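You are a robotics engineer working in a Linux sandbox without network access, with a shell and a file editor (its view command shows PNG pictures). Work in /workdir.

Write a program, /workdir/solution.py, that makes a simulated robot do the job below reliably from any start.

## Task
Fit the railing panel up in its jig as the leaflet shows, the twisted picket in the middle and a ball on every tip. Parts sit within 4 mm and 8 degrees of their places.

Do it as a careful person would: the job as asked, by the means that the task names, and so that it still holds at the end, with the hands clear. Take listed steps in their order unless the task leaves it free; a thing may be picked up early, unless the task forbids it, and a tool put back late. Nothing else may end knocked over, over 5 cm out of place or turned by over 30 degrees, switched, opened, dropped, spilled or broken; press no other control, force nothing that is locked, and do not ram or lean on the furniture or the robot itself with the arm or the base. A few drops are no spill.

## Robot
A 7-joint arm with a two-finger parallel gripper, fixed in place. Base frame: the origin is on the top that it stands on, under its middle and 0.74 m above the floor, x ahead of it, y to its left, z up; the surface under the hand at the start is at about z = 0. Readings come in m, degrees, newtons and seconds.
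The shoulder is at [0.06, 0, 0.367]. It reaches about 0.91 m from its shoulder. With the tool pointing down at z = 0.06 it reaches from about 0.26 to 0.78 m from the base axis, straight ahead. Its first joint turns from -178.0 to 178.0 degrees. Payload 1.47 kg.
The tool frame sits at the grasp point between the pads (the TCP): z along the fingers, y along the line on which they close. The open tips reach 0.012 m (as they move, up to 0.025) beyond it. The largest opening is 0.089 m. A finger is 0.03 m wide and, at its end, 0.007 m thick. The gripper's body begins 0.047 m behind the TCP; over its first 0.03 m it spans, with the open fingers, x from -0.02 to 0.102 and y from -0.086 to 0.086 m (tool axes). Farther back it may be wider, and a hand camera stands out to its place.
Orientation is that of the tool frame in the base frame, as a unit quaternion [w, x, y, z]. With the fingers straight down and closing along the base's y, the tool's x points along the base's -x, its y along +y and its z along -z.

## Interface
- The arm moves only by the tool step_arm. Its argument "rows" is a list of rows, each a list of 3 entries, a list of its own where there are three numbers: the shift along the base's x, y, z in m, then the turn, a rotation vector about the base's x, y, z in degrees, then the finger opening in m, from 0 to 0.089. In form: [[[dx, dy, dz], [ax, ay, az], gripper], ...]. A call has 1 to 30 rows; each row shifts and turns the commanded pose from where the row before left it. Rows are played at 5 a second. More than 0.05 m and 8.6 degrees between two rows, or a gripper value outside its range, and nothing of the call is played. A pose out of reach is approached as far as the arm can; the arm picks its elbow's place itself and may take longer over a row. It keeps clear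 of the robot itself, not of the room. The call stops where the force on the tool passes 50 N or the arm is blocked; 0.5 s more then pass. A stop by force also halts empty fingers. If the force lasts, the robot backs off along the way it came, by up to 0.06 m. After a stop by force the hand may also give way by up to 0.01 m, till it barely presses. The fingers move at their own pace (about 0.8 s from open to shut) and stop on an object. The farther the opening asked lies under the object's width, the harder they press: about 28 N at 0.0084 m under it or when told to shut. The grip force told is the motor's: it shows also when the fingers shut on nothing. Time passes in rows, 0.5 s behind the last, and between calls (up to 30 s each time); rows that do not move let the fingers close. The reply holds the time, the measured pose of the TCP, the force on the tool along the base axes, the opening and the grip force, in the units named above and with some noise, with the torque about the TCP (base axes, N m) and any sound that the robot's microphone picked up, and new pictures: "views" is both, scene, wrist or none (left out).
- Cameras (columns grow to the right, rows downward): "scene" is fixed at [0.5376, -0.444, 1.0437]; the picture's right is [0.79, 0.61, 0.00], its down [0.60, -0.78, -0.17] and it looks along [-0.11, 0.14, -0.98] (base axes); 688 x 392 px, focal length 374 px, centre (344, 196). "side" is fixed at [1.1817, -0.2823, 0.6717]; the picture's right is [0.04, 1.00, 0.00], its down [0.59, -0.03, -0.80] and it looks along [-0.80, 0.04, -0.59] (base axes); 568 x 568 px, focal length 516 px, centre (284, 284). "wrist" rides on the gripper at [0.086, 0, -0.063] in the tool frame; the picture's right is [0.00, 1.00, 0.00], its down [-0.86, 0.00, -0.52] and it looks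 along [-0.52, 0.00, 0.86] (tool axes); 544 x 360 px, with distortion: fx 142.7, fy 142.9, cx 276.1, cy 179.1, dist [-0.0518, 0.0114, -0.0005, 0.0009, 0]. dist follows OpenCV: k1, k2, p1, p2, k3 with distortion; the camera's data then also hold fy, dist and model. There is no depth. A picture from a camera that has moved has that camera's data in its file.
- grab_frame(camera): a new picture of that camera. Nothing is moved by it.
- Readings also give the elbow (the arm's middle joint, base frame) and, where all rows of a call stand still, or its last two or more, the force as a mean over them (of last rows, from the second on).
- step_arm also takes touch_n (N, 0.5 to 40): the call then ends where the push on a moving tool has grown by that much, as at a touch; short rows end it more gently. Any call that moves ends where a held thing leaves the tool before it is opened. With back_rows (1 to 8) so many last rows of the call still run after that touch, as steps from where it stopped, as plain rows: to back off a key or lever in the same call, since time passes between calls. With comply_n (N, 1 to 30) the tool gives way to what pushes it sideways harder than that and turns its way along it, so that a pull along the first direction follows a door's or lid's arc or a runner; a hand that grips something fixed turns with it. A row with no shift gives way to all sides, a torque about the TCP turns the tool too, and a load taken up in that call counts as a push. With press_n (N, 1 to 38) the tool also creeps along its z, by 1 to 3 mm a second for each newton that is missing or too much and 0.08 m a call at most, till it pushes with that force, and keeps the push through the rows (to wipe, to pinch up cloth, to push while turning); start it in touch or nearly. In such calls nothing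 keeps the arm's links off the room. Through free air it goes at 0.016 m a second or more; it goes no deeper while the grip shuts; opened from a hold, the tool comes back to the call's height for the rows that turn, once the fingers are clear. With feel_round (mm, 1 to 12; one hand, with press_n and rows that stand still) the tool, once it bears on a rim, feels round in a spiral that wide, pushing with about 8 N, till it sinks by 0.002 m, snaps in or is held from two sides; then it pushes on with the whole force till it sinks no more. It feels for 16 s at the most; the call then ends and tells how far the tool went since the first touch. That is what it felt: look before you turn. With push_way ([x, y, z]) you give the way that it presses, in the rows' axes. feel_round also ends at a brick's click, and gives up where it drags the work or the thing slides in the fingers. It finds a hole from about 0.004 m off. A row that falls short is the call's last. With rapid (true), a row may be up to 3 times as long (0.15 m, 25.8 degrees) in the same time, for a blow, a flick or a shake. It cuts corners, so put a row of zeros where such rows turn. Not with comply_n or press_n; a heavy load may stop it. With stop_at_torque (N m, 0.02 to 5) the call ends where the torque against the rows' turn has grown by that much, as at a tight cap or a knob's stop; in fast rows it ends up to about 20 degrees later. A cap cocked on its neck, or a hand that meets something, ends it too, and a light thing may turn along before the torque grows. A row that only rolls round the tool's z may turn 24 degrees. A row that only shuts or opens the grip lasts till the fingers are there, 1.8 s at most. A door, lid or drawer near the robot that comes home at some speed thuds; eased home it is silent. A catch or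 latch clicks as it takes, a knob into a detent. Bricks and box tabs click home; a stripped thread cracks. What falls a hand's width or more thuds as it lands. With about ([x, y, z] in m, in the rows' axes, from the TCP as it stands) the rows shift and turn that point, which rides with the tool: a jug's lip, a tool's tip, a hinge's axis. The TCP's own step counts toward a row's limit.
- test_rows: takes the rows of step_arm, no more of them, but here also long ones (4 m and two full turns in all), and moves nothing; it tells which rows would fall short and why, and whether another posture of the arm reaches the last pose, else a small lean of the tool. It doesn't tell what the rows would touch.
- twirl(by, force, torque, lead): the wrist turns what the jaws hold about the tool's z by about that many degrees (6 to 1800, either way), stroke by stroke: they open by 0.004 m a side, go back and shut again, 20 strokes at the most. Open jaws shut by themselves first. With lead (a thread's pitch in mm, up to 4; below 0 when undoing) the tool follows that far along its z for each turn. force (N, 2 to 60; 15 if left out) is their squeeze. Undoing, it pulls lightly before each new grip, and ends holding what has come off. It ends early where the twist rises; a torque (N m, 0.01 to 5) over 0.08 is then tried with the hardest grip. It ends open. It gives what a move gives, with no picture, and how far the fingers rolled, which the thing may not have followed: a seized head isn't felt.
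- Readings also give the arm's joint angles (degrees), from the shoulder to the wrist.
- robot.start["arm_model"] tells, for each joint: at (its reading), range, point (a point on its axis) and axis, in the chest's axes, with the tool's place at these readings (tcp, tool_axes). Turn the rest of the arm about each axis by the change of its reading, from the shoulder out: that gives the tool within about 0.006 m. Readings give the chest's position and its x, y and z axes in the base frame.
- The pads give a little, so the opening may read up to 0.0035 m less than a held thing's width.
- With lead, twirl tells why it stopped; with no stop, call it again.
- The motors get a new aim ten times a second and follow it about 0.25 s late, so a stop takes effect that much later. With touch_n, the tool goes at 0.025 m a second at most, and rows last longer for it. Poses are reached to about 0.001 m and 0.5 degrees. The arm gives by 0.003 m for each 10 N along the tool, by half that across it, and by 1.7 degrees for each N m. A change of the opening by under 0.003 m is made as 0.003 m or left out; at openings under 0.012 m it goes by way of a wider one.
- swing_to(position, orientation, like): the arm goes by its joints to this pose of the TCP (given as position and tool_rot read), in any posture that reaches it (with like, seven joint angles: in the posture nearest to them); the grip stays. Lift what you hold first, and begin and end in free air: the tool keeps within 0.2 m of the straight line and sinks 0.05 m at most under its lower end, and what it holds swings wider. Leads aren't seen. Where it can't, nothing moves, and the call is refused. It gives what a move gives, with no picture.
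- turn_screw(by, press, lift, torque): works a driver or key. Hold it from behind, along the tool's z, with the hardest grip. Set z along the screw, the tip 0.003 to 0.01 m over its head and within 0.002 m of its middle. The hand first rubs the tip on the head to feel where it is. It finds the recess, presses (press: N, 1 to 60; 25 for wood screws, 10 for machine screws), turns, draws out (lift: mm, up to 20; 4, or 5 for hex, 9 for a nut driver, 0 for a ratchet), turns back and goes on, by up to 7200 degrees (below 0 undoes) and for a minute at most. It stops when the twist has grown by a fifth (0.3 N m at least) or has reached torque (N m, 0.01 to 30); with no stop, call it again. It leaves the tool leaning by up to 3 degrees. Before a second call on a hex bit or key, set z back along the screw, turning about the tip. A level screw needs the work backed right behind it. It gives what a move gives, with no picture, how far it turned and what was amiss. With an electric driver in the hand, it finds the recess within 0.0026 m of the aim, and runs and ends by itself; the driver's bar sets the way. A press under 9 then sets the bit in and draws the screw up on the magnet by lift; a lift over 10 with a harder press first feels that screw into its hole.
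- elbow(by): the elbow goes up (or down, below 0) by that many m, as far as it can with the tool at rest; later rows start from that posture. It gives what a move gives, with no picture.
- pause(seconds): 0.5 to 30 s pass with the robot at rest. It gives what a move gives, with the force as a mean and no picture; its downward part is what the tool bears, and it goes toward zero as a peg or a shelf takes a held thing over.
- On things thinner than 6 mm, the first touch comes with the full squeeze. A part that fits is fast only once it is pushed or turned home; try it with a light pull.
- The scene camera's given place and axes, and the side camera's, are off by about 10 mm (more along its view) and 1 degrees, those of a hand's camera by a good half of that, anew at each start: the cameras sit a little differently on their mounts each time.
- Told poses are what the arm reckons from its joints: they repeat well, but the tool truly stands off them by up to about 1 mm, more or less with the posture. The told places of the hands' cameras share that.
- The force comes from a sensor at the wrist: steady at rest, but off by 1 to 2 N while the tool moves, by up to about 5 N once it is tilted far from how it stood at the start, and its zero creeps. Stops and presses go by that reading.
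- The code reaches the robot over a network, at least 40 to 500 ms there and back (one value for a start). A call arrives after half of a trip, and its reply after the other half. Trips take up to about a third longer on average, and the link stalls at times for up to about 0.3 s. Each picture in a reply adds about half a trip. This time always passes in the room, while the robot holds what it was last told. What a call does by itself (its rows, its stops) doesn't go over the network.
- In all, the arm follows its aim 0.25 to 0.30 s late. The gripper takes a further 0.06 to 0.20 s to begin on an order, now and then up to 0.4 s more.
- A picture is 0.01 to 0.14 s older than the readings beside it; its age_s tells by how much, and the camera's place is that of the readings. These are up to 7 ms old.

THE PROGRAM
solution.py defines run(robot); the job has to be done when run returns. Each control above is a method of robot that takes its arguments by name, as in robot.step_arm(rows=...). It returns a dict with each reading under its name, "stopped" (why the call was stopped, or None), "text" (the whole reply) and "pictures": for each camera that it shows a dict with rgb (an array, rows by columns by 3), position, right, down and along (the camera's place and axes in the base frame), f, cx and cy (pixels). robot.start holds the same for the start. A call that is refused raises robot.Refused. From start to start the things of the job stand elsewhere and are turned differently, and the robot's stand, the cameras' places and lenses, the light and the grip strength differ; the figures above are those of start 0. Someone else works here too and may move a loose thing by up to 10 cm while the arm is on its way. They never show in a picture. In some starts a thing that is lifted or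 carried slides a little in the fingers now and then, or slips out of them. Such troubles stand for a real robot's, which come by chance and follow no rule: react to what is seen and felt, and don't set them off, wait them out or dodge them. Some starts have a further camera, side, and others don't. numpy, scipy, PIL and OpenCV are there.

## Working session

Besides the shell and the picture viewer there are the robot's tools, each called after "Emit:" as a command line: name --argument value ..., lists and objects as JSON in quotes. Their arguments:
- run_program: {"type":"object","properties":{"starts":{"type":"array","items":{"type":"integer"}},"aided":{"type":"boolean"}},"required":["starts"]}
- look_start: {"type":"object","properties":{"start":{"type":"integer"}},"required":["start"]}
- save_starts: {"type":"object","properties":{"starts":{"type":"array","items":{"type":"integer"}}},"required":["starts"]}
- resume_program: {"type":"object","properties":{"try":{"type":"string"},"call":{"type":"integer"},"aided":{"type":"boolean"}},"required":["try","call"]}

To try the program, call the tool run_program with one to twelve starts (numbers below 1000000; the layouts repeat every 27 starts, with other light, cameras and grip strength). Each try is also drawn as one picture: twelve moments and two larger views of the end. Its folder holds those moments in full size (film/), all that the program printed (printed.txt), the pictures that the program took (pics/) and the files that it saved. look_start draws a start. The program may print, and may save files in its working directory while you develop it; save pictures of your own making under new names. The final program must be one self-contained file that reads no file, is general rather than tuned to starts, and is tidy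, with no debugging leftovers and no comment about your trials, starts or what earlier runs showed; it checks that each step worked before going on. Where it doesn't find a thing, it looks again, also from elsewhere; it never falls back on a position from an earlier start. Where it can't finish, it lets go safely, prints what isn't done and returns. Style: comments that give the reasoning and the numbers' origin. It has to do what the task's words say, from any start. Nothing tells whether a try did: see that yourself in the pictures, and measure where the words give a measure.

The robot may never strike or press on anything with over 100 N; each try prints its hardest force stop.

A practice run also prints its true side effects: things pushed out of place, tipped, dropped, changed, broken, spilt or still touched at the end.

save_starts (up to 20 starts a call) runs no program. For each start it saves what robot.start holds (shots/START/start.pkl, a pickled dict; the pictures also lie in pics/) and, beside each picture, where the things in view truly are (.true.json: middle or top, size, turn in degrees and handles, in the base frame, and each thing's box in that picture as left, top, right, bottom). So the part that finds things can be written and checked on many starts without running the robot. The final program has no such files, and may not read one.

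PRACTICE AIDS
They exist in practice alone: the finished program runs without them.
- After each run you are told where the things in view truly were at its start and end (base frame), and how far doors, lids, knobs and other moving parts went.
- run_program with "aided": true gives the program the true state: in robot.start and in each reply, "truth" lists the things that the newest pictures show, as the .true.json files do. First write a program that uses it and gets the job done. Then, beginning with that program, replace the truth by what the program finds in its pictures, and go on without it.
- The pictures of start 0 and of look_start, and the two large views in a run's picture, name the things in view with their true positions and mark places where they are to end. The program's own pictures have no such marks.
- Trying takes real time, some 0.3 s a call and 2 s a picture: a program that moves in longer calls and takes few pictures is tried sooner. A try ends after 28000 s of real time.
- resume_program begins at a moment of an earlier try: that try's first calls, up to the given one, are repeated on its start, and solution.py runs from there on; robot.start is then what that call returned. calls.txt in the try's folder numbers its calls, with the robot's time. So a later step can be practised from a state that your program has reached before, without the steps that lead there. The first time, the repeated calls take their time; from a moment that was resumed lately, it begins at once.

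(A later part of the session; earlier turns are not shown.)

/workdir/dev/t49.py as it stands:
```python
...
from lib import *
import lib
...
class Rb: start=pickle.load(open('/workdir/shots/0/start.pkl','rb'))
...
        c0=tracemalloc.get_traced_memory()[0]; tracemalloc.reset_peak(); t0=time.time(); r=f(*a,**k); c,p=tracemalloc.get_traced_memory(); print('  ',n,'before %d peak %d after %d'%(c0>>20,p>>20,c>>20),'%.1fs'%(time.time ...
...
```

```bash
cd /workdir && cat dev/src/38_room.py
```

```text
# --------------------------------------------------------------------------------------------
# Keeping clear
# --------------------------------------------------------------------------------------------

# Spheres along the forearm: how far back from the wrist, and how far it bows out to the right there.
FOREARM = ((0, -0.01), (0, 0.02), (0.05, 0), (0.05, 0.04), (0.1, 0.02), (0.1, 0.065), (0.15, 0.065), (0.2, 0.05),
           (0.25, 0.02), (0.3, 0))
RAKE = 0.07  # how far a hemmed-in thing is drawn out: the hand's half width


@lru_cache(maxsize=None)
def hand_spheres(opening):
    """The hand as spheres in the tool's frame: x, y, z, radius, and the room to leave round each.

    The sizes are the data sheet's; the fingers' linkage draws in as they shut.
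    """
    inner, tip = opening / 2, tip_reach(opening)
    spheres = []
    for side in (-1, 1):
        spheres += [(x, side * (inner + r), tip - back, r, 0.004) for x in (-0.01, 0, 0.01)
                    for back, r in ((0.005, 0.004), (0.015, 0.005), (0.027, 0.006))]
        spheres += [(0, side * (inner + 0.008), tip - 0.045, 0.014, 0.008),
                    (0, side * (0.7 * inner + 0.035), -0.066, 0.02, 0.01)]
    spheres += [(x, y, -0.063, 0.017, 0.01) for x in (0.03, 0.06, 0.086) for y in (-0.015, 0.015)]
    spheres += [(0.06, 0, -0.11, 0.03, 0.01)] + [(0, 0, z, 0.043, 0.015) for z in (-0.11, -0.15, -0.19, -0.23, -0.27)]
    return np.array(spheres)


class Room:
    """The free space over the table."""

    LEVELS = np.arange(0.005, 0.275, 0.005)

    def __init__(self, arm, survey, heights):
        self.arm, self.survey = arm, survey
        # For each level, how far it is across the table to something that rises so high.
        self.across = np.array([distance_to(heights > level - 0.003).astype(np.float16) for level in self.LEVELS])

    def clearance(self, points):
        over = np.maximum(points[..., 2, None] - self.LEVELS, 0)
        return np.hypot(np.moveaxis(self.survey.under(self.across, points), 0, -1), over).min(-1)

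    def ease(self, postures, opening, held=None):
        """For each posture of the arm: 1 or more with room to spare, 0 at a touch, -9 out of reach."""
        joints, axes, tcp, tool = self.arm.chain(postures)
        spheres = np.array([hand_spheres(width) for width in np.broadcast_to(opening, len(tcp)).round(3)])
        if held:
            spheres = np.hstack([spheres, [[(*point, 0.002, 0.01) for point in held.points[::3]]] * len(tcp)])
        forearm = np.stack([joints[:, 4] - back * axes[:, 4] - bow * axes[:, 5] for back, bow in FOREARM], 1)
        centres = np.hstack([tcp[:, None] + spheres[..., :3] @ tool.transpose(0, 2, 1), forearm])
        radii, margins = np.vstack([spheres[0, :, 3:], [(0.044, 0.02)] * len(FOREARM)]).T
        # Finger tips and the held part may come down to the table; nothing else may.
        above = np.where(radii > 0.01, centres[..., 2], np.inf)
        leeway = self.arm.leeway(postures)
        return np.min([
            ((np.minimum(self.clearance(centres), above) - radii) / margins).min(1),
            np.where(leeway > 0, leeway / 7, -9),
            # A wall stands 0.5 m to the jig's left, and a pole 0.2 m behind the shoulder.
            (0.43 - self.survey.jig.inv()(centres)[..., 1].max(1)) / 0.03,
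            (np.sum((joints[:, 3] - joints[:, 1]) * np.cross(axes[:, 1], EZ), 1) + 0.14) / 0.04], 0)

    def ease_along(self, paths, opening):
        """The least ease on each of some short paths of the tool, which have equally many poses."""
        postures, ease = None, np.inf
        for poses in zip(*paths):
            postures = self.arm.postures(poses, postures)
            ease = np.minimum(ease, self.ease(postures, opening))
        return ease

    def route(self, goal, held):
        """Up, across and down, no higher than needed, since a part that slips falls that far.

        Returns the two upper corners and the posture at the second.
        """
        arm, routes, last = self.arm, [], self.arm.postures([goal])[0]
        for z in np.arange(max(arm.aim.p[2], goal.p[2]), max(arm.aim.p[2], 0.38) + 0.001, 0.02):
            first, second = arm.drawn_in(arm.aim.at(z), arm.angles), arm.drawn_in(goal.at(z), last)
            up = arm.postures(between(arm.aim, first, 0.01, 6), arm.angles)
            down = arm.postures(between(second, goal, 0.01, 6), last)
            ease = self.ease(np.vstack([up, np.linspace(up[-1], down[0], 60), down]), arm.opening, held)
            # The two ends are given; the route has to be no worse than they are.
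            routes.append((ease.min() - min(ease[0], ease[-1], 1), first, second, down[0]))
            if routes[-1][0] > -0.05:
                break
        return max(routes, key=lambda route: route[0])[1:]

    def ways_to_rake(self, thing):
        """Directions in which a long thing can be drawn towards open table, the most promising first."""
        line, along = thing.line(15), unit(thing.axis * [1, 1, 0])

        def merit(way):
            blocked = np.mean(self.clearance(np.array([line + k * RAKE * way for k in (0.3, 0.65, 1)])) < 0.001)
            return np.minimum(self.clearance((line + RAKE * way) * [1, 1, 0]), 0.08).mean() - 0.3 * blocked

        ways = [turn(EZ, angle) @ along for angle in range(0, 360, 90)]
        return sorted((way for way in ways if merit(way) > merit(0 * way) + 0.005), key=merit, reverse=True)


def top_grip(thing, R, gap=0.0015):
    """The tool's pose to take a thing with those tool axes, the finger tips that far over its underside.

    A leaning hand takes it towards the low edge of the pads, which are 30 mm wide.
    """
    points = thing.points
    underside = points[np.linalg.norm((points - thing.middle)[:, :2], axis=1) < 0.03, 2].min()
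    pose = Pose(thing.middle + 0.009 * R[2, 0] * R[:, 0], R)
    if thing.kind in FITTINGS and abs(thing.axis @ R[:, 1]) > 0.8:  # end to end
        across = (points - thing.middle) @ R[:, 1]
        pose = pose.moved((across.min() + across.max()) / 2 * R[:, 1])
    lowest = pose([[x, 0, tip_reach(thing.kind.width)] for x in (-0.015, 0.015)])[:, 2].min()
    return pose.moved(R[:, 2] * max(underside + gap - lowest, 0) / R[2, 2])


def grips(thing):
    """Ways to take a thing from above, as (cost, tool pose). Cheap: no lean, camera facing the base."""
    leans, on_end = (0, 8, 16, 22, 28, 35, 42), thing.on_end
    if thing.kind in BARS and on_end:
        # By the upper 50 mm, the camera facing along the jig, clear of the rack's other bars.
        # The twisted picket is taken above its twist, on whose ridges the pads would not square it.
        spot = thing.pose([0, 0, 0.074 if thing.kind is TWISTED else 0.066])
        return [(lean, Pose(spot, hand(heading(thing.pose.R[:, 0]), lean))) for lean in leans]
    shifts = [0] if thing.kind in FITTINGS else [0, -0.03, 0.03]
    # What is thick enough can be taken with one finger over the jig.
    gaps = [0.0015] if thing.kind in (FLAT, PLAIN, TWISTED) else [0.0015, JIG_TOP + 0.0025]
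    if thing.kind in RAILS and abs(thing.pose.R[2, 1]) > 0.8:  # It will be tipped over, one finger under it.
        gaps = [0.015]
    offsets = [0]
    if thing.kind in FITTINGS:  # One that has fallen may be taken end to end, and a sphere askew.
        offsets = range(0, 180, 15) if on_end else [0, 90] if thing.kind is SHOE else [0, 90, -15, 15, -30, 30]
    options = []
    for offset, side, lean, shift, gap in product(offsets, (0, 180), leans + (-20,), shifts, gaps):
        yaw = offset + side + heading(thing.middle if on_end else thing.axis)
        facing = abs(wrap(yaw - heading(thing.middle) - 180))
        cost = abs(lean) + 0.1 * facing + 1000 * (abs(shift) + gap - gaps[0]) + 0.3 * abs(offset) * (not on_end)
        if facing < 160 or not on_end:
            options.append((cost, top_grip(thing, hand(yaw, lean), gap).moved(shift * thing.axis)))
    return options


def rakes(thing, way):
    """Where to set the shut fingers down to draw a long thing that way: behind it, or else on top of it."""
    points, options = thing.points - thing.middle, []
    half_height = np.max(points @ np.cross(thing.axis, unit(np.cross(EZ, thing.axis))))
    behind = [0, np.max(points @ way) + 0.004] if abs(way @ thing.axis) < 0.5 else [0]
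    for shift, back, yaw, lean in product((0, -0.04, 0.04, -0.07, 0.07), behind, range(0, 360, 90), (0, -20, 20, 35, 50)):
        R = hand(heading(way) + yaw, lean)
        # The corner of the tips that is lowest, or else foremost.
        corner = min((R @ [x, y, tip_reach(0)] for x in (-0.015, 0.015) for y in (-0.007, 0.007)),
                     key=lambda corner: corner @ (EZ - 0.01 * way))
        spot = thing.middle + shift * thing.axis + half_height * EZ - back * way
        options.append((0.5 * abs(lean) + 400 * abs(shift) + 25 * (not back), Pose(spot - corner, R)))
    return options


def slanted_grips(thing):
    """Ways to take a fallen thing so that it can be turned on end.

    The quarter turn is split as 55 and -35 degrees of lean: more of either meets the table.
    """
    axis = thing.pose.R[:, 2]
    if axis[2] < -0.8:  # a shoe on its head
        return [(0.1 * abs(offset), top_grip(thing, hand(heading(thing.middle) + 180 + offset, 50)))
                for offset in range(-120, 121, 30)]
    if thing.kind in BARS:  # either end may become the top
        return [(0, top_grip(thing, hand(heading(end * axis), 55)).moved(0.068 * end * axis)) for end in (-1, 1)]
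    return [(0, top_grip(thing, hand(heading(axis), 55)))]


def way_out(thing, pose):
    """The tool's path as it lifts a thing that it took at that pose.

    A bar that is taken by one end would swing in the pads: it is reared with its foot on the table.
    """
    if thing.kind not in BARS or pose.R[2, 2] < -0.65:
        return [pose, pose.moved(0.04 * retreat(thing, pose))]
    up = thing.axis * np.sign(thing.axis @ (pose.p - thing.middle))
    foot = thing.middle - 0.09 * up
    turns = [turn(unit(np.cross(up, EZ)), angle) for angle in np.linspace(0, np.degrees(np.arccos(up[2])), 10)]
    path = [Pose(pose.p, R @ pose.R).at((foot + R @ (pose.p - foot))[2]) for R in turns]
    return path + [path[-1].moved(0.04 * EZ)]


def grip_width(thing, R):
    """How wide a thing is between the jaws of a tool with those axes."""
    if thing.kind in RAILS or abs(thing.axis @ R[:, 1]) > 0.8:
        return np.ptp(thing.points @ R[:, 1])
    return thing.kind.width


def open_width(thing, R):
    """Room to spare on each side: 6 mm beside the rails, which may lie close, and 8 mm or more elsewhere."""
    return grip_width(thing, R) + (0.012 if thing.kind in RAILS else 0.02 if thing.kind in BARS else 0.016)


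def retreat(thing, pose):
    """The way back from a grip: along the fingers, but straight up from the rack."""
    return EZ if thing.kind in BARS and thing.upright else -pose.R[:, 2]


def squared(held):
    """A thing in the tool's frame once the jaws have centred it and squared it to the pads."""
    kind, R = held.kind, held.pose.R
    # Friction holds a rail that is rolled by over 13 degrees as it is, and so a fitting taken end to end.
    if abs(R[1, 2]) < (0.22 if kind in RAILS else 0.8):
        z = unit(R[:, 2] * [1, 0, 1])
        R = np.column_stack([np.cross(EY, z), EY, z])
    pose = Pose(held.middle - R @ kind.solids[0].middle, R)
    across = Thing(kind, pose).points[:, 1]
    return Thing(kind, pose.moved(-(across.min() + across.max()) / 2 * EY))


def upright_lean(held):
    """The lean of the hand that brings the held thing upright."""
    x, _, z = hand(0) @ held.pose.R[:, 2]
    return -np.degrees(np.arctan2(x, z))


def can_stand(held):
    """The hand can lean from -39 to 47 degrees; a shoe is squat, and drops on its foot from 40 degrees off."""
    return abs(held.pose.R[1, 2]) < 0.2 and (-55 if held.kind is SHOE else -39) < upright_lean(held) < 47


def can_fit(held):
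    """A fitting is turned on its tip, which a hand that leans far cannot do between its neighbours."""
    return can_stand(held) and (held.kind not in FITTINGS or -8 < upright_lean(held) < 25)


def setting_axes(held):
    """Tool axes at yaw 0 for setting the held thing down: on end if the hand can lean that far."""
    if held.kind in RAILS:  # On its narrow side the tube tips over from 34 degrees on.
        x, _, z = hand(0) @ held.axis
        return turn(EX, 44 if abs(held.pose.R[1, 2]) > 0.8 else 0) @ hand(0, np.degrees(np.arctan(z / x)))
    if abs(held.pose.R[1, 2]) > 0.8:
        return hand(0)
    lean = upright_lean(held)
    if not can_stand(held):
        lean -= np.sign(lean) * (80 if held.kind is LARGE else 90)
    # A shoe is so low that the camera would meet the table at more than -15 degrees.
    return hand(0, max(lean, -15) if held.kind is SHOE else lean)


def tumbled(thing):
    """A thing as it comes to rest once it is let go: a rail falls flat, and a shoe on its foot or its side."""
    kind, spot, axis = thing.kind, thing.middle * [1, 1, 0], thing.axis
    if kind in RAILS:
        return resting(kind, spot, turn(EZ, heading(axis)))
    if kind is not SHOE:
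        return thing
    if axis[2] > 0.7:  # It pivots on the edge of its flange.
        return resting(kind, spot - 0.015 * axis * [1, 1, 0], np.eye(3))
    return resting(kind, spot, lying(kind, heading(-axis)))
```

```bash
cd /workdir && sed -n 1,300p dev/src/40_job.py
```

```text
# --------------------------------------------------------------------------------------------
# The job
# --------------------------------------------------------------------------------------------

# The leaflet's steps: a part and its hole, counted from the middle and away from the robot.
# Large balls come before their small neighbours stand in the way of the fingers.
STEPS = ((TUBE, 0), (POST, 2), (POST, -2), (PLAIN, -1), (TWISTED, 0), (PLAIN, 1), (SHOE, 1), (SHOE, -1),
         (FLAT, 0), (LARGE, -2), (LARGE, 2), (SMALL, -1), (SMALL, 0), (SMALL, 1))
FITTED_AT = {TUBE: 0.018, FLAT: 0.172, SHOE: TUBE_TOP, LARGE: FLAT_TOP, SMALL: FLAT_TOP,
             **dict.fromkeys(BARS, 0.098)}

# Where to look from: the TCP along, across and over the jig's middle, then yaw and lean.
FIRST_LOOK = (-0.03, 0, 0.28, 180, 20)
JIG_LOOKS = ((0, -0.055, 0.09, 270), (0.06, 0, 0.08, 180), (0, 0.055, 0.09, 90), (-0.06, 0, 0.08, 0))
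TABLE_LOOKS = ((0, -0.04, 0.28, 180, 20), (0.17, 0.08, 0.28, 180, 25), (0.17, -0.12, 0.28, 180, 25),
               (0.24, 0.06, 0.28, 90, 20), (-0.04, 0.02, 0.28, 90, 20))
RACK_LOOKS = ((-0.2, -0.03, 0.26, 180), (-0.2, -0.06, 0.26, 135), (-0.19, -0.03, 0.26, 0))
PLACE_LOOKS = ((0, 0.27, 90), (0.04, 0.28, 90), (-0.07, 0.25, 90, -15))  # level with a hole
# Each look round is shifted against the one before, so that what was hidden shows.
LOOK_SHIFTS = ((0, 0, 0), (0.04, -0.04, 0.02), (-0.02, 0.03, 0))

# Spots to try, in steps along and across the jig, when a part does not go in where it was aimed.
PECKS = ((0, 0), (1, 0), (-1, 0), (0, 1), (0, -1), (2, 0), (-2, 0))


class Job:
    def __init__(self, robot):
        self.robot, self.arm = robot, Arm(robot)
        self.eye = Eye(self.arm.pose, robot.start["pictures"]["wrist"])
        self.jig = self.jig_views = self.survey = self.clutter = self.first_clutter = None
        self.fitted, self.loose = set(), []  # steps that are done; things still to be fitted
        self.held = None  # the thing in the jaws, with its pose in the tool's frame
        self.way_back = []  # that thing's poses on its way back to where it was taken
        self.laid = None  # the thing that was last set down
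        self.under_way = None  # the step that has been begun and is not yet seen to be done
        self.failures = []  # things, and grips on them, that came to nothing
        self.look_shifts = cycle(LOOK_SHIFTS)

    @property
    def open_steps(self):
        return [step for step in STEPS if step not in self.fitted]

    def in_panel(self, kind, hole):
        return Thing(kind, self.jig @ Pose([PITCH * hole, 0, FITTED_AT[kind]]))

    def panel(self, steps):
        return [Thing(JIG, self.jig), *(self.in_panel(*step) for step in steps)]

    def room(self, without=None, steps=None):
        """The free space with those steps done; by default, as things stand."""
        things = self.panel(steps or self.fitted) + [thing for thing in self.loose if thing is not without]
        return Room(self.arm, self.survey, np.maximum(self.clutter, self.survey.heights(things)))

    def over_jig(self, u, v, z, yaw, lean=0):
        return self.jig @ Pose([u, v, z], hand(yaw, lean))

    # ---- Looking ---------------------------------------------------------------------------

    def view(self):
        return View(self.eye, self.arm.reply["pictures"]["wrist"], self.arm.pose.p, self.arm.width)

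    def look(self, *goals):
        self.arm.travel(*goals, rest=2, views="wrist")
        return self.view()

    def look_from(self, places, shift=(0, 0, 0)):
        """Views from places over the jig, with nothing in the way between them."""
        views = []
        for place in places:
            self.arm.swing(self.arm.drawn_in(self.over_jig(*place).moved(shift)))
            views.append(self.look())
        return views

    def find_jig(self):
        """Look where the fixed cameras show a blue plate, then all round; calibrate on the plate."""
        fixed = [Picture(picture) for name, picture in self.robot.start["pictures"].items() if name != "wrist"]
        hints = sorted((plate for picture in fixed for plate in blue_plates(picture)), key=lambda plate: plate[0])
        spots = [pose.p for misfit, pose in hints if misfit < 0.15]
        spots += [turn(EZ, heading(self.arm.pose.p) + angle) @ [0.45, 0, 0] for angle in (0, 40, -40, 80, -80)]
        self.arm.opening = 0.089  # Wide open, the fingers hide the least.
        for spot in spots:
            self.arm.rise(0.42)
            self.arm.swing(Pose(spot, hand(heading(spot) + 180)).at(0.4), stride=360)
            plates = blue_plates(self.look())
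            if not plates or plates[0][0] > 0.1:
                continue
            self.jig = plates[0][1]
            views = self.jig_views = self.look_from([FIRST_LOOK])
            self.eye.wood = wood_colour(views[0], self.jig)
            self.jig = min(blue_plates(views[0]) + plates[:1], key=lambda plate: plate[0])[1]
            self.arm.swing(self.over_jig(*JIG_LOOKS[0]).at(0.2))
            views += self.look_from(JIG_LOOKS)
            self.jig, support = calibrate(views, self.jig)
            if support > 0.5:
                return
        raise Mishap("the jig was not found")

    def failures_on(self, thing):
        return sum(alike(failed.kind) is alike(thing.kind) and np.linalg.norm(failed.middle - thing.middle) < 0.02
                   for failed, _ in self.failures)

    def look_round(self, credit=0.0):
        """Find all the parts that are not yet fitted, and what else is in the way.

        `credit` is added to the scores: what is accepted on credit is still checked from close by.
        """
        self.arm.opening = 0.089
        self.arm.rise(0.28)  # over all that stands on the table
        views = self.look_from(TABLE_LOOKS + RACK_LOOKS, self.jig.R @ next(self.look_shifts))
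        first = self.first_clutter is None
        if first:  # Views from afar settle the plate's direction best.
            self.jig = calibrate(self.jig_views + views[:len(TABLE_LOOKS)], self.jig)[0]
            self.jig_views.clear()
        survey = self.survey = Survey(views, self.jig)
        wanted = Counter(alike(kind) for kind, _ in self.open_steps)
        panel, before, self.loose = self.panel(self.fitted), self.loose, []

        def add(found):
            for thing in found:
                # What stood there from the start and was no part then is less likely to be one now.
                old = 0 if first else np.mean(survey.under(self.first_clutter, thing.points) > 0)
                thing.score += credit - 0.03 * self.failures_on(thing) - 0.15 * old
            chosen = select(found, wanted, self.loose + panel[1:])
            wanted.subtract(alike(thing.kind) for thing in chosen)
            self.loose += chosen

        add([survey.still_there(thing, panel + before) for thing in before])
        if wanted[POST] + wanted[PLAIN]:
            add(Survey(views[-4:], self.jig).standing_bars(self.jig([-0.26, 0, 0]), panel + self.loose))
        pickets = {bar: twistedness(views[-4:-1], bar) for bar in self.loose if bar.kind is PLAIN and bar.on_end}
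        # Plain pickets reach 0.03, the twisted one 0.075 or more.
        if max(pickets.values(), default=0) > 0.04 and all(thing.kind is not TWISTED for thing in panel + self.loose):
            max(pickets, key=pickets.get).kind = TWISTED
        for kinds in (RAILS, BARS):
            kinds = [kind for kind in kinds if wanted[alike(kind)]]
            if kinds:
                add(survey.long_parts(kinds, panel + self.loose))
        add([thing for kind in FITTINGS if wanted[kind] for thing in survey.fittings(kind, panel + self.loose)])
        for kind in (LARGE, SMALL):
            if wanted[kind] and (FLAT, 0) in self.fitted:
                add(survey.on_rail(kind, self.in_panel(FLAT, 0), panel + self.loose))
        self.clutter = survey.clutter(panel + self.loose)
        if first:
            self.first_clutter = self.clutter

    def inspect(self, step):
        """Look at a step's place and note whether its part is in. Returns the part if it is perched there."""
        (kind, hole), thing, views = step, self.in_panel(*step), []
        others = [bar for bar in self.panel(self.fitted - {step}) if bar.kind in BARS and kind not in RAILS
                  and not bar.meets(thing.pose.at(0.1).p)]
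        self.arm.opening = 0.06
        self.fitted.add(step)
        for place in PLACE_LOOKS:
            self.cruise(self.over_jig(PITCH * hole, *place))
            views.append(self.look())
            if is_in_place(views[-1], thing, others):
                return None
        self.fitted.discard(step)
        return perched(views, thing, others)

    def find(self, kind):
        """A loose part of that kind. Of the pickets, the one nearest the base, as the rest hem it in."""
        for credit in (None, 0, 0.08, 0.16):
            if credit is not None:
                self.look_round(credit)
            found = [thing for thing in self.loose if alike(thing.kind) is alike(kind)]
            if found:
                return self.laid if self.laid in found else min(found, key=lambda thing: np.hypot(*thing.middle[:2]))
        return None

    # ---- Taking and leaving ----------------------------------------------------------------

    def cruise(self, goal):
        first, second, posture = self.room().route(goal, self.held)
        self.arm.travel(first)
        self.arm.swing(second, posture)
        if np.linalg.norm(second.p - goal.p) > MM:
            self.arm.travel(goal)

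    def rank(self, thing, options, room, way=None):
        """Grips, or rakes that go that way, with their costs, the cheapest first. A touch costs 100."""
        costs, poses = zip(*options)
        paths = [[pose.moved(back * retreat(thing, pose)) for back in (0.12, 0.06)]
                 + (way_out(thing, pose)[::3] if way is None else [pose, pose.moved(RAKE * way)]) for pose in poses]
        openings = [open_width(thing, pose.R) if way is None else 0 for pose in poses]
        costs = costs + 100 * np.maximum(1 - room.ease_along(paths, openings), 0)
        for _, failed in self.failures:  # The fingers come down in the same place when the hand is turned round.
            costs += [40 * (np.linalg.norm(pose.p - failed.p) < 0.02
                            and np.abs(np.diag(pose.R.T @ failed.R)[1:]).min() > 0.9) for pose in poses]
        return sorted(zip(costs, poses), key=lambda option: option[0])

    def choose_grip(self, thing):
        """A slanted grip for a fallen thing if there is room for one, or else one from above, with its cost.

        A bar is first laid out by its middle, where the jaws can tell whether it is twisted.
        """
        room = self.room(without=thing)
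        if not thing.upright and (thing.kind in FITTINGS or thing.kind in BARS and thing is self.laid):
            cost, pose = self.rank(thing, slanted_grips(thing), room)[0]
            if cost < 30:
                return cost, pose
        cost, pose = self.rank(thing, grips(thing), room)[0]
        return (cost, pose) if cost < 200 else (np.inf, None)

    def track(self, view, thing, pose, whole=True):
        """Check in a close view that the thing is still there, and correct the tool's pose to suit."""
        others = [other for other in self.loose if other.distance(thing.middle) < 0.1]
        seen = fit_closely(view, thing, others)
        if whole and thing.kind in FITTINGS:
            # The true posture fits better by over 0.23, and a wrong one by 0.12 at the most.
            rival = other_posture(view, seen, others)
            if rival.score > max(seen.score + 0.18, LEAST_SCORE[thing.kind]):
                self.loose.append(rival)
                self.failures.pop()
                raise Misjudged(f"the {thing.kind.name} rests otherwise than it seemed")
        # Between the fingers a silver ball scores as little as 0.3; bare table scores under 0.1.
        if (seen.score < 0.22 or np.linalg.norm(seen.middle - thing.middle) > 0.012
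                or thing.kind in RAILS and seen.upright and holes_match([view], seen) < 0.35):
            raise Mishap(f"the {thing.kind.name} is not where it was")
        if thing.kind in BARS and thing.upright:  # Seen end on, it is placed worse than from afar.
            return thing, pose
        spin = turn(EZ, 0 if thing.on_end else heading(seen.axis) - heading(thing.axis))
        return seen, top_grip(seen, spin @ pose.R).moved(spin @ (pose.p - top_grip(thing, pose.R).p))

    def approach(self, thing, pose):
        """Go to 40 mm short of a pose at a thing, looking on the way, since someone may move it."""
        self.failures.append((thing, pose))
        self.cruise(pose.moved(0.12 * retreat(thing, pose)))
        self.loose.remove(thing)
        for distance in (0.12, 0.06):
            thing, pose = self.track(self.look(pose.moved(distance * retreat(thing, pose))), thing, pose)
        self.arm.settle(pose.moved(0.04 * retreat(thing, pose)))
        return thing, pose

    def rake(self, thing):
        """Draw a long thing out to where the jaws fit round it. Returns False if there is no way to."""
        arm, room = self.arm, self.room(without=thing)
        options = [(cost + 20 * i, pose, way) for i, way in enumerate(room.ways_to_rake(thing))
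                   for cost, pose in self.rank(thing, rakes(thing, way), room, way)[:1] if cost < 130]
        if not options:
            return False
        _, pose, way = min(options, key=lambda option: option[0])
        arm.opening = 0.06  # Shut fingers would hide it.
        thing, pose = self.approach(thing, pose)
        arm.jaws(0)
        arm.feel(pose.p + 0.003 * EZ - arm.aim.p, 4, step=4 * MM) or arm.feel(-0.02 * EZ, 3)
        arm.go(arm.aim.moved(RAKE * way), step=4 * MM, press_n=7, push_way=[0, 0, -1])
        arm.aim = arm.pose
        arm.travel(arm.aim.moved(0.05 * retreat(thing, pose)), step=0.015)
        self.look_round()
        return True

    def fetch(self, thing, pose):
        """Take a thing up with the tool at about that pose."""
        arm, known = self.arm, thing is self.laid
        arm.opening = open_width(thing, pose.R)
        thing, pose = self.approach(thing, pose)
        arm.feel(-0.04 * retreat(thing, pose), 5, step=4 * MM, rest=2, views="wrist")
        if np.linalg.norm(arm.pose.p - pose.p) > 0.005:
            raise Mishap(f"the fingers met something beside the {thing.kind.name}")
        if np.linalg.norm(self.track(self.view(), thing, pose, whole=False)[1].p - arm.pose.p) > 0.006:
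            raise Mishap(f"the {thing.kind.name} is not between the fingers")
        # 8.4 mm under the width gives the full squeeze. A bar may slide on to its thinner end.
        arm.jaws(0 if thing.kind in BARS else grip_width(thing, pose.R) - 0.012)
        self.held, path = self.identify(thing, known), way_out(thing, arm.aim)
        self.way_back = [pose @ self.held.pose for pose in path[::-1]]
        self.failures = [(failed, grip) for failed, grip in self.failures if failed.distance(thing.middle) > 0.02]
        arm.follow(path[1:-1])
        arm.travel(path[-1], step=0.012)
        self.check_hold()

    def identify(self, thing, known):
        """What the jaws hold, going by its width, with its pose in the tool's frame."""
        width, kind, grip = self.arm.width, thing.kind, self.arm.pose.inv() @ thing.pose
        # The twist is 16 mm wide. In the rack the pads may end above it, so there the pictures count, too.
        if alike(kind) is PLAIN and not (known or kind is TWISTED and thing.on_end):
            kind = TWISTED if width > 0.0135 else PLAIN
        if kind in BARS and grip.R[2, 2] > 0:  # The end nearer the hand becomes the top.
            grip = grip @ Pose(R=turn(EY, 180))
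        held = squared(Thing(kind, grip))
        # A shoe may be caught by its neck, and the twisted picket by its plain end.
        short = grip_width(held, np.eye(3)) - width
        if not self.arm.holds or not -0.003 < short < {SHOE: 0.009, TWISTED: 0.005}.get(kind, 0.0035):
            raise Mishap(f"the jaws closed to {width / MM:.0f} mm, which is no {kind.name}")
        return held

    def check_hold(self):
        if not self.arm.holds:
            raise Mishap(f"the {self.held.kind.name} slipped out")

    def measure(self):
        """Update where the held thing sits. Returns False if the picture does not bear it out.

        Between the pads it can sink, and swing about the jaws' line; along that line they keep it centred.
        """
        view = self.look()
        self.check_hold()
        # A bar is seen nearly end on, which tells nothing of how far it has sunk.
```

```bash
cd /workdir && sed -n 300,560p dev/src/40_job.py
```

```text
        # A bar is seen nearly end on, which tells nothing of how far it has sunk.
        seen = refine_held(view, self.held, (1.5, 0.5, 0.5 if self.held.kind in BARS else 3, 0.3, 3, 0.5))
        if seen.score > 0.45:
            self.held.pose = seen.pose.moved((self.held.middle - seen.middle) * EY)
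        return seen.score > 0.45

    def release(self):
        arm = self.arm
        arm.jaws(arm.width + 0.014)
        self.held = None
        # Upwards in the plane of the pads: a rolled hand would else lift what leans on its lower finger.
        across = arm.aim.R[:, 1]
        arm.travel(arm.drawn_in(arm.aim.moved(0.06 * (EZ - across[2] * across)), arm.angles), step=0.015)

    def is_handy(self, thing, room):
        """Whether a thing can be taken, in that room, in a way that gets it nearer to being fitted."""
        fallen = not thing.upright and thing.kind not in RAILS
        options = [option for option in (slanted_grips if fallen else grips)(thing) if option[0] < 20]
        return self.rank(thing, options, room)[0][0] < 20

    def set_down(self, avoid=None):
        """Leave the held thing on the nearest bare spot from which it will be handy, well off `avoid`."""
        arm, survey, kind, grip = self.arm, self.survey, self.held.kind, self.held.pose
        now, later = self.room(), self.room(steps=STEPS if kind in FITTINGS else None)
        # The bars travel in lanes on both sides of the jig.
        spots = [spot for spot in survey.grid[::10, ::10][now.across[0][::10, ::10] > 0.03]
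                 if kind not in FITTINGS or max(np.abs(self.jig.inv()(spot)[:2]) - [0.23, 0.095]) > 0]
        spots = [spot for spot in spots if not avoid or avoid.distance(spot) > 0.12]
        # The arm works best up to 0.62 m from its base.
        here = arm.aim(self.held.middle) * [1, 1, 0]
        here *= min(1, 0.62 / np.linalg.norm(here))
        spots.sort(key=lambda spot: np.linalg.norm(spot - here))
        axes = [self.jig.R @ turn(EZ, yaw) @ setting_axes(self.held) for yaw in range(0, 360, 30)]
        axes.sort(key=lambda R: np.linalg.norm(rotvec(R @ arm.aim.R.T)))
        for spot, R in product(spots[:250], axes):
            thing = resting(kind, spot, R @ grip.R)
            pose, thing = thing.pose @ grip.inv(), tumbled(thing)
            if (now.clearance(thing.points * [1, 1, 0]).min() > (0.025 if kind in FITTINGS else 0.012)
                    and now.ease_along([[pose.moved(z * EZ) for z in (0.04, 0, 0.06)]], arm.width + 0.014) >= 1
                    and self.is_handy(thing, later)):
                break
        else:
            raise Mishap(f"there is no room to set the {kind.name} down")
        self.cruise(pose.moved(0.04 * EZ))
        arm.travel(pose.moved(0.012 * EZ))
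        arm.feel(-0.02 * EZ, 3)
        self.check_hold()
        if arm.pose.p[2] > pose.p[2] + 0.009:
            raise Mishap(f"something is in the way of the {kind.name}")
        self.release()
        self.laid = thing
        self.loose.append(thing)

    def recover(self):
        """After a mishap: put back what is still held, and back away with open jaws."""
        arm = self.arm
        if self.held and arm.holds:
            arm.go(arm.aim.moved(0.03 * EZ), step=0.01)
            path = [pose @ self.held.pose.inv() for pose in self.way_back]
            self.cruise(path[0])
            arm.follow(path[1:-1])
            arm.go(path[-1], step=0.004, pace=4, touch_n=6)
        if arm.holds:
            arm.jaws(arm.width + 0.014)
        self.held = None
        arm.go(arm.aim.moved(-0.05 * arm.aim.R[:, 2]), step=0.015)

    # ---- Fitting ---------------------------------------------------------------------------

    def holding(self, position, yaw):
        """The tool's pose that holds the part upright at that place, turned so against the jig."""
        return Pose(position, self.jig.R @ turn(EZ, yaw)) @ self.held.pose.inv()

    def insert(self, goal, yaw, step, slack):
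        """Lower a rail or bar to its place; it is in if it comes within `slack` of the full depth.

        It starts 28 mm up, for 20 mm of engagement and room for what it may have sunk in the jaws.
        """
        arm, home = self.arm, self.holding(goal, yaw)
        for peck in PECKS:
            above = home.moved(self.jig.R @ [*(step * np.array(peck)), 0.028])
            arm.settle(above)
            arm.feel(-0.036 * EZ, 8)
            self.check_hold()
            if arm.pose.p[2] < home.p[2] + slack:
                return True
            arm.travel(arm.aim.at(above.p[2]), step=0.01)
        return False

    def fit_rail(self, goal, _):
        # A rail fits either way round: it keeps the way that is nearer.
        yaw = 180 * round(heading(self.jig.R.T @ self.arm.aim.R @ self.held.axis) / 180)
        self.cruise(self.holding(goal + 0.04 * EZ, yaw))
        measured = self.measure()
        # The jig leaves the tube about 1 mm of play; the tips' tapers leave the flat rail more.
        fitted = self.insert(goal, yaw, *((1.2 * MM, 0.006) if self.held.kind is TUBE else (1.5 * MM, 0.009)))
        if not (fitted or measured):
            raise Mishap(f"the {self.held.kind.name} sits badly in the jaws")
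        return fitted

    def fit_bar(self, goal, attempt):
        # A bar that was reared has the camera down beside it, and the wrist far out to that side.
        arm, yaws = self.arm, (0, 90, 270, 180)
        paths = [[self.holding(goal + z * EZ, yaw) for z in (0.07, 0)] for yaw in yaws]
        yaw = yaws[np.argmax(np.minimum(self.room().ease_along(paths, arm.width + 0.014), 1))]
        # Its foot shows well only against bare wood: look at it in a lane beside the jig.
        side = {90: 1, 270: -1}.get(yaw, np.sign(self.jig.inv()(arm.aim.p)[1]) * (-1) ** attempt)
        self.cruise(self.holding(goal + self.jig.R @ [0, 0.06 * side, 0.07], yaw))
        self.measure()
        # It may have sunk by up to the 45 mm that the pads overlap it: feel that on the tube, beside the hole.
        beside = self.jig.R @ [-0.014 if self.jig.inv()(goal)[0] > 0.01 else 0.014, 0, TUBE_TOP - JIG_TOP]
        on_tube = self.holding(goal + beside, yaw)
        arm.travel(on_tube.moved(0.05 * EZ))
        touched = arm.feel(-0.06 * EZ, 3, step=2.5 * MM)
        self.check_hold()
        if not touched:
            raise Mishap("the tube rail is not under the bar")
        sunk = arm.pose.p[2] - on_tube.p[2]
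        arm.travel(arm.aim.moved(0.012 * EZ), step=0.01)
        if sunk > 0.005:  # Then the picture was read wrongly, too.
            self.held.pose = self.held.pose @ Pose(-sunk * EZ)
            return False
        return self.insert(goal, yaw, 2.5 * MM, 0.009)

    def fit_round(self, goal, _):
        """Put a shoe or ball on a tip. Its hole is square: turn it under a light push until it drops."""
        arm, tip = self.arm, Pose(goal).at(TIP).p
        self.cruise(self.holding(tip + 0.065 * EZ, 30))
        self.measure()
        on_tip = self.holding(tip, 30)
        # A shoe is led down until the hand's body, 47 mm behind the TCP, is 3 mm over the tips; it slides the rest.
        lowest = TIP + 0.003 - min((on_tip.R @ [x, 0, -0.047])[2] for x in (-0.02, 0.102))
        for peck in PECKS[:5]:
            above = on_tip.moved(self.jig.R @ [*(2 * MM * np.array(peck)), 0.006])
            arm.settle(above)
            arm.feel(-0.018 * EZ, 2)
            # Askew, it sinks 2 to 3 mm on the taper; in line, a ball sinks 12 mm and a shoe on and on.
            for _ in range(3):
                left = 110 - rotvec(arm.pose.R @ on_tip.R.T)[2]
                if left < 10:
                    break
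                if arm.pose.p[2] > on_tip.p[2] - 0.006 and any(
                        arm.twist(self.held.pose.p, left / 2) for _ in range(2)):
                    arm.twist(self.held.pose.p, -4)
                arm.feel((lowest - arm.aim.p[2]) * EZ, 7)
                self.check_hold()
                if arm.pose.p[2] < on_tip.p[2] - 0.008:
                    return True
            arm.travel(arm.aim.at(above.p[2] + 0.004), step=0.01)
        return False

    def fit(self):
        """Fit the held part at the first open step of its kind, measuring it anew after each failure."""
        kind = self.held.kind
        step = next((step for step in self.open_steps if step[0] is kind), None)
        if not step:
            raise Mishap(f"no {kind.name} is wanted")
        self.under_way = step
        how = self.fit_rail if kind in RAILS else self.fit_bar if kind in BARS else self.fit_round
        if not any(how(self.in_panel(*step).pose.p, attempt) for attempt in range(4)):
            raise Mishap(f"the {kind.name} does not go in")
        self.fitted.add(step)
        self.release()
        self.confirm(step)

    def confirm(self, step):
        self.under_way = step
        self.inspect(step)
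        if step not in self.fitted:
            raise Mishap(f"the {step[0].name} is not in its place")
        self.under_way = None

    def clear_round(self, thing):
        """Move away the nearest part that hems a thing in. Returns False if there is none to move."""
        for other in sorted(self.loose, key=lambda other: thing.distance(other.middle)):
            if other is not thing and other.kind in FITTINGS and thing.distance(other.middle) < 0.1:
                cost, pose = self.choose_grip(other)
                if cost < 100:
                    self.fetch(other, pose)
                    self.set_down(avoid=thing)
                    return True
        return False

    def advance(self):
        """Handle one part. Returns False if the part that is due cannot be found."""
        kind, awkward = self.open_steps[0][0], []
        if len(self.fitted) == 1:
            # Once the bars stand, the arm cannot reach low over them: fetch far fittings nearer now.
            awkward = [thing for thing in self.loose if thing.kind in FITTINGS
                       and not (thing.upright and self.is_handy(thing, self.room(thing, STEPS)))]
        thing = min(awkward, key=lambda thing: np.hypot(*thing.middle[:2])) if awkward else self.find(kind)
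        if not thing:
            return False
        cost, pose = self.choose_grip(thing)
        if cost + 40 * self.failures_on(thing) > 110 and not (thing.kind in BARS and thing.on_end):
            if thing.kind not in FITTINGS and self.rake(thing) or self.clear_round(thing):
                return True
        if not pose:
            self.failures.append((thing, Pose()))
            self.loose.remove(thing)
            raise Mishap(f"the {thing.kind.name} is out of reach")
        self.fetch(thing, pose)
        if awkward or not can_fit(self.held):
            self.set_down()
        else:
            self.fit()
        return True

    def take_stock(self):
        """After a mishap. A part that fell over its place may have gone in, or be perched there."""
        self.recover()
        self.laid = self.under_way and self.inspect(self.under_way)
        if self.under_way in self.fitted:
            self.under_way = None
        self.look_round()
        if self.laid:
            self.loose.append(self.laid)

    def build(self):
        self.find_jig()
        self.look_round()
        troubled = False
        # The panel takes 14 parts; the rest of the rounds are for moving parts and for mishaps.
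        for _ in range(60):
            try:
                if troubled:
                    self.take_stock()
                troubled = False
                if not self.open_steps:
                    # The balls only sit on their tips: see that none has been brushed off since.
                    for step in STEPS[-5:]:
                        self.confirm(step)
                    return
                if not self.advance():
                    return
            except Mishap as mishap:
                print("Trying again:", mishap)
                troubled = troubled or not isinstance(mishap, Misjudged)

    def withdraw(self):
        """Put back what is held, if that can be done, and take the hand clear."""
        for move in (self.recover, lambda: self.arm.rise(0.36)):
            try:
                move()
            except (Mishap, self.robot.Refused) as trouble:
                print("While withdrawing:", trouble)


def run(robot):
    job = Job(robot)
    try:
        job.build()
    except (Mishap, robot.Refused) as trouble:
        print("Stopped:", trouble)
    job.withdraw()
    if job.open_steps:
        print("Not fitted:", ", ".join(kind.name for kind, _ in job.open_steps))
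    else:
        print("The panel is fitted up.")
```

```bash
cd /workdir && grep -n "def standing_bars" -A16 dev/src_029/35_find.py; cat dev/t49.py; ls runs | tail -20; cat dev/mk.sh
```

```text
259:    def standing_bars(self, middle, others):
260-        """Bars in a rack round `middle`: spots with iron over them at every height, in every view that shows it."""
261-        layers = [self.layers("iron", z) for z in np.arange(0.05, 0.18, 0.02)]
262-        iron, seen = np.array(layers).transpose(1, 0, 2, 3, 4)
263-        each = ((iron * seen).sum(0) + 0.7) / (seen.sum(0) + 1)
264-        score = (each.min(0) + each.mean(0)) / 2
265-        score = (ring(score, 0, 0.004) - ring(score, 0.016, 0.024)) * (self.heights(others) == 0)
266-        score *= (seen.min(1).sum(0) > 1.5) & (np.linalg.norm(self.grid - middle, axis=2) < 0.2)
267-        poses = [Pose(self.grid[cell] + 0.096 * EZ, self.jig.R) for cell in peaks(score, 0.17, 0.025, 8)]
268-        # The two sorts of picket look too alike from afar; the jaws tell them apart.
269-        return [refit(self.views, Thing(kind, pose), [Thing(POST, other) for other in poses if other is not pose])
270-                for pose in poses for kind in (POST, PLAIN)]
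271-
272-
import resource,tracemalloc,pickle,sys,time
from lib import *
import lib
print('import',rss())
L,mk,eye,jig=loadjob('037_start59'); L=L[:14]
class Rb: start=pickle.load(open('/workdir/shots/0/start.pkl','rb'))
import gc; gc.collect(); print('loaded',rss())
J=Job(Rb); J.eye=eye; J.jig=jig; J.arm.rise=lambda *a:None; J.jig_views=[mk(l) for l in L[1:6]]; J.look_from=lambda *a:[mk(l) for l in L[6:14]]
tracemalloc.start()
def wrapm(C,n):
    f=getattr(C,n)
    def g(*a,**k):
        c0=tracemalloc.get_traced_memory()[0]; tracemalloc.reset_peak(); t0=time.time(); r=f(*a,**k); c,p=tracemalloc.get_traced_memory(); print('  ',n,'before %d peak %d after %d'%(c0>>20,p>>20,c>>20),'%.1fs'%(time.time()-t0)); return r
    setattr(C,n,g)
for n in('standing_bars','long_parts','fittings','clutter'): wrapm(Survey,n)
wrapm(Job,'room')
J.look_round(); print('round 1',rss()); a=J.room(); b=J.room(); del a,b
J.loose=[]; J.look_round(); print('round 2',rss()); print([(t.kind.name[:5],round(t.score,2)) for t in J.loose])
036_start36
037_start55
037_start58
037_start59
037_start60
037_start61
037_start62
037_start65
037_start66
038_start56
038_start67
038_start69
038_start70
038_start71
038_start72
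038_start73
038_start74
038_start75
038_start79
038_start80
#!/bin/bash
cd /workdir; cat dev/src/*.py $@ > solution.py; python3 -m pyflakes solution.py 2>/dev/null; python3 -c "import ast;ast.parse(open('solution.py').read())"; wc -l solution.py
```

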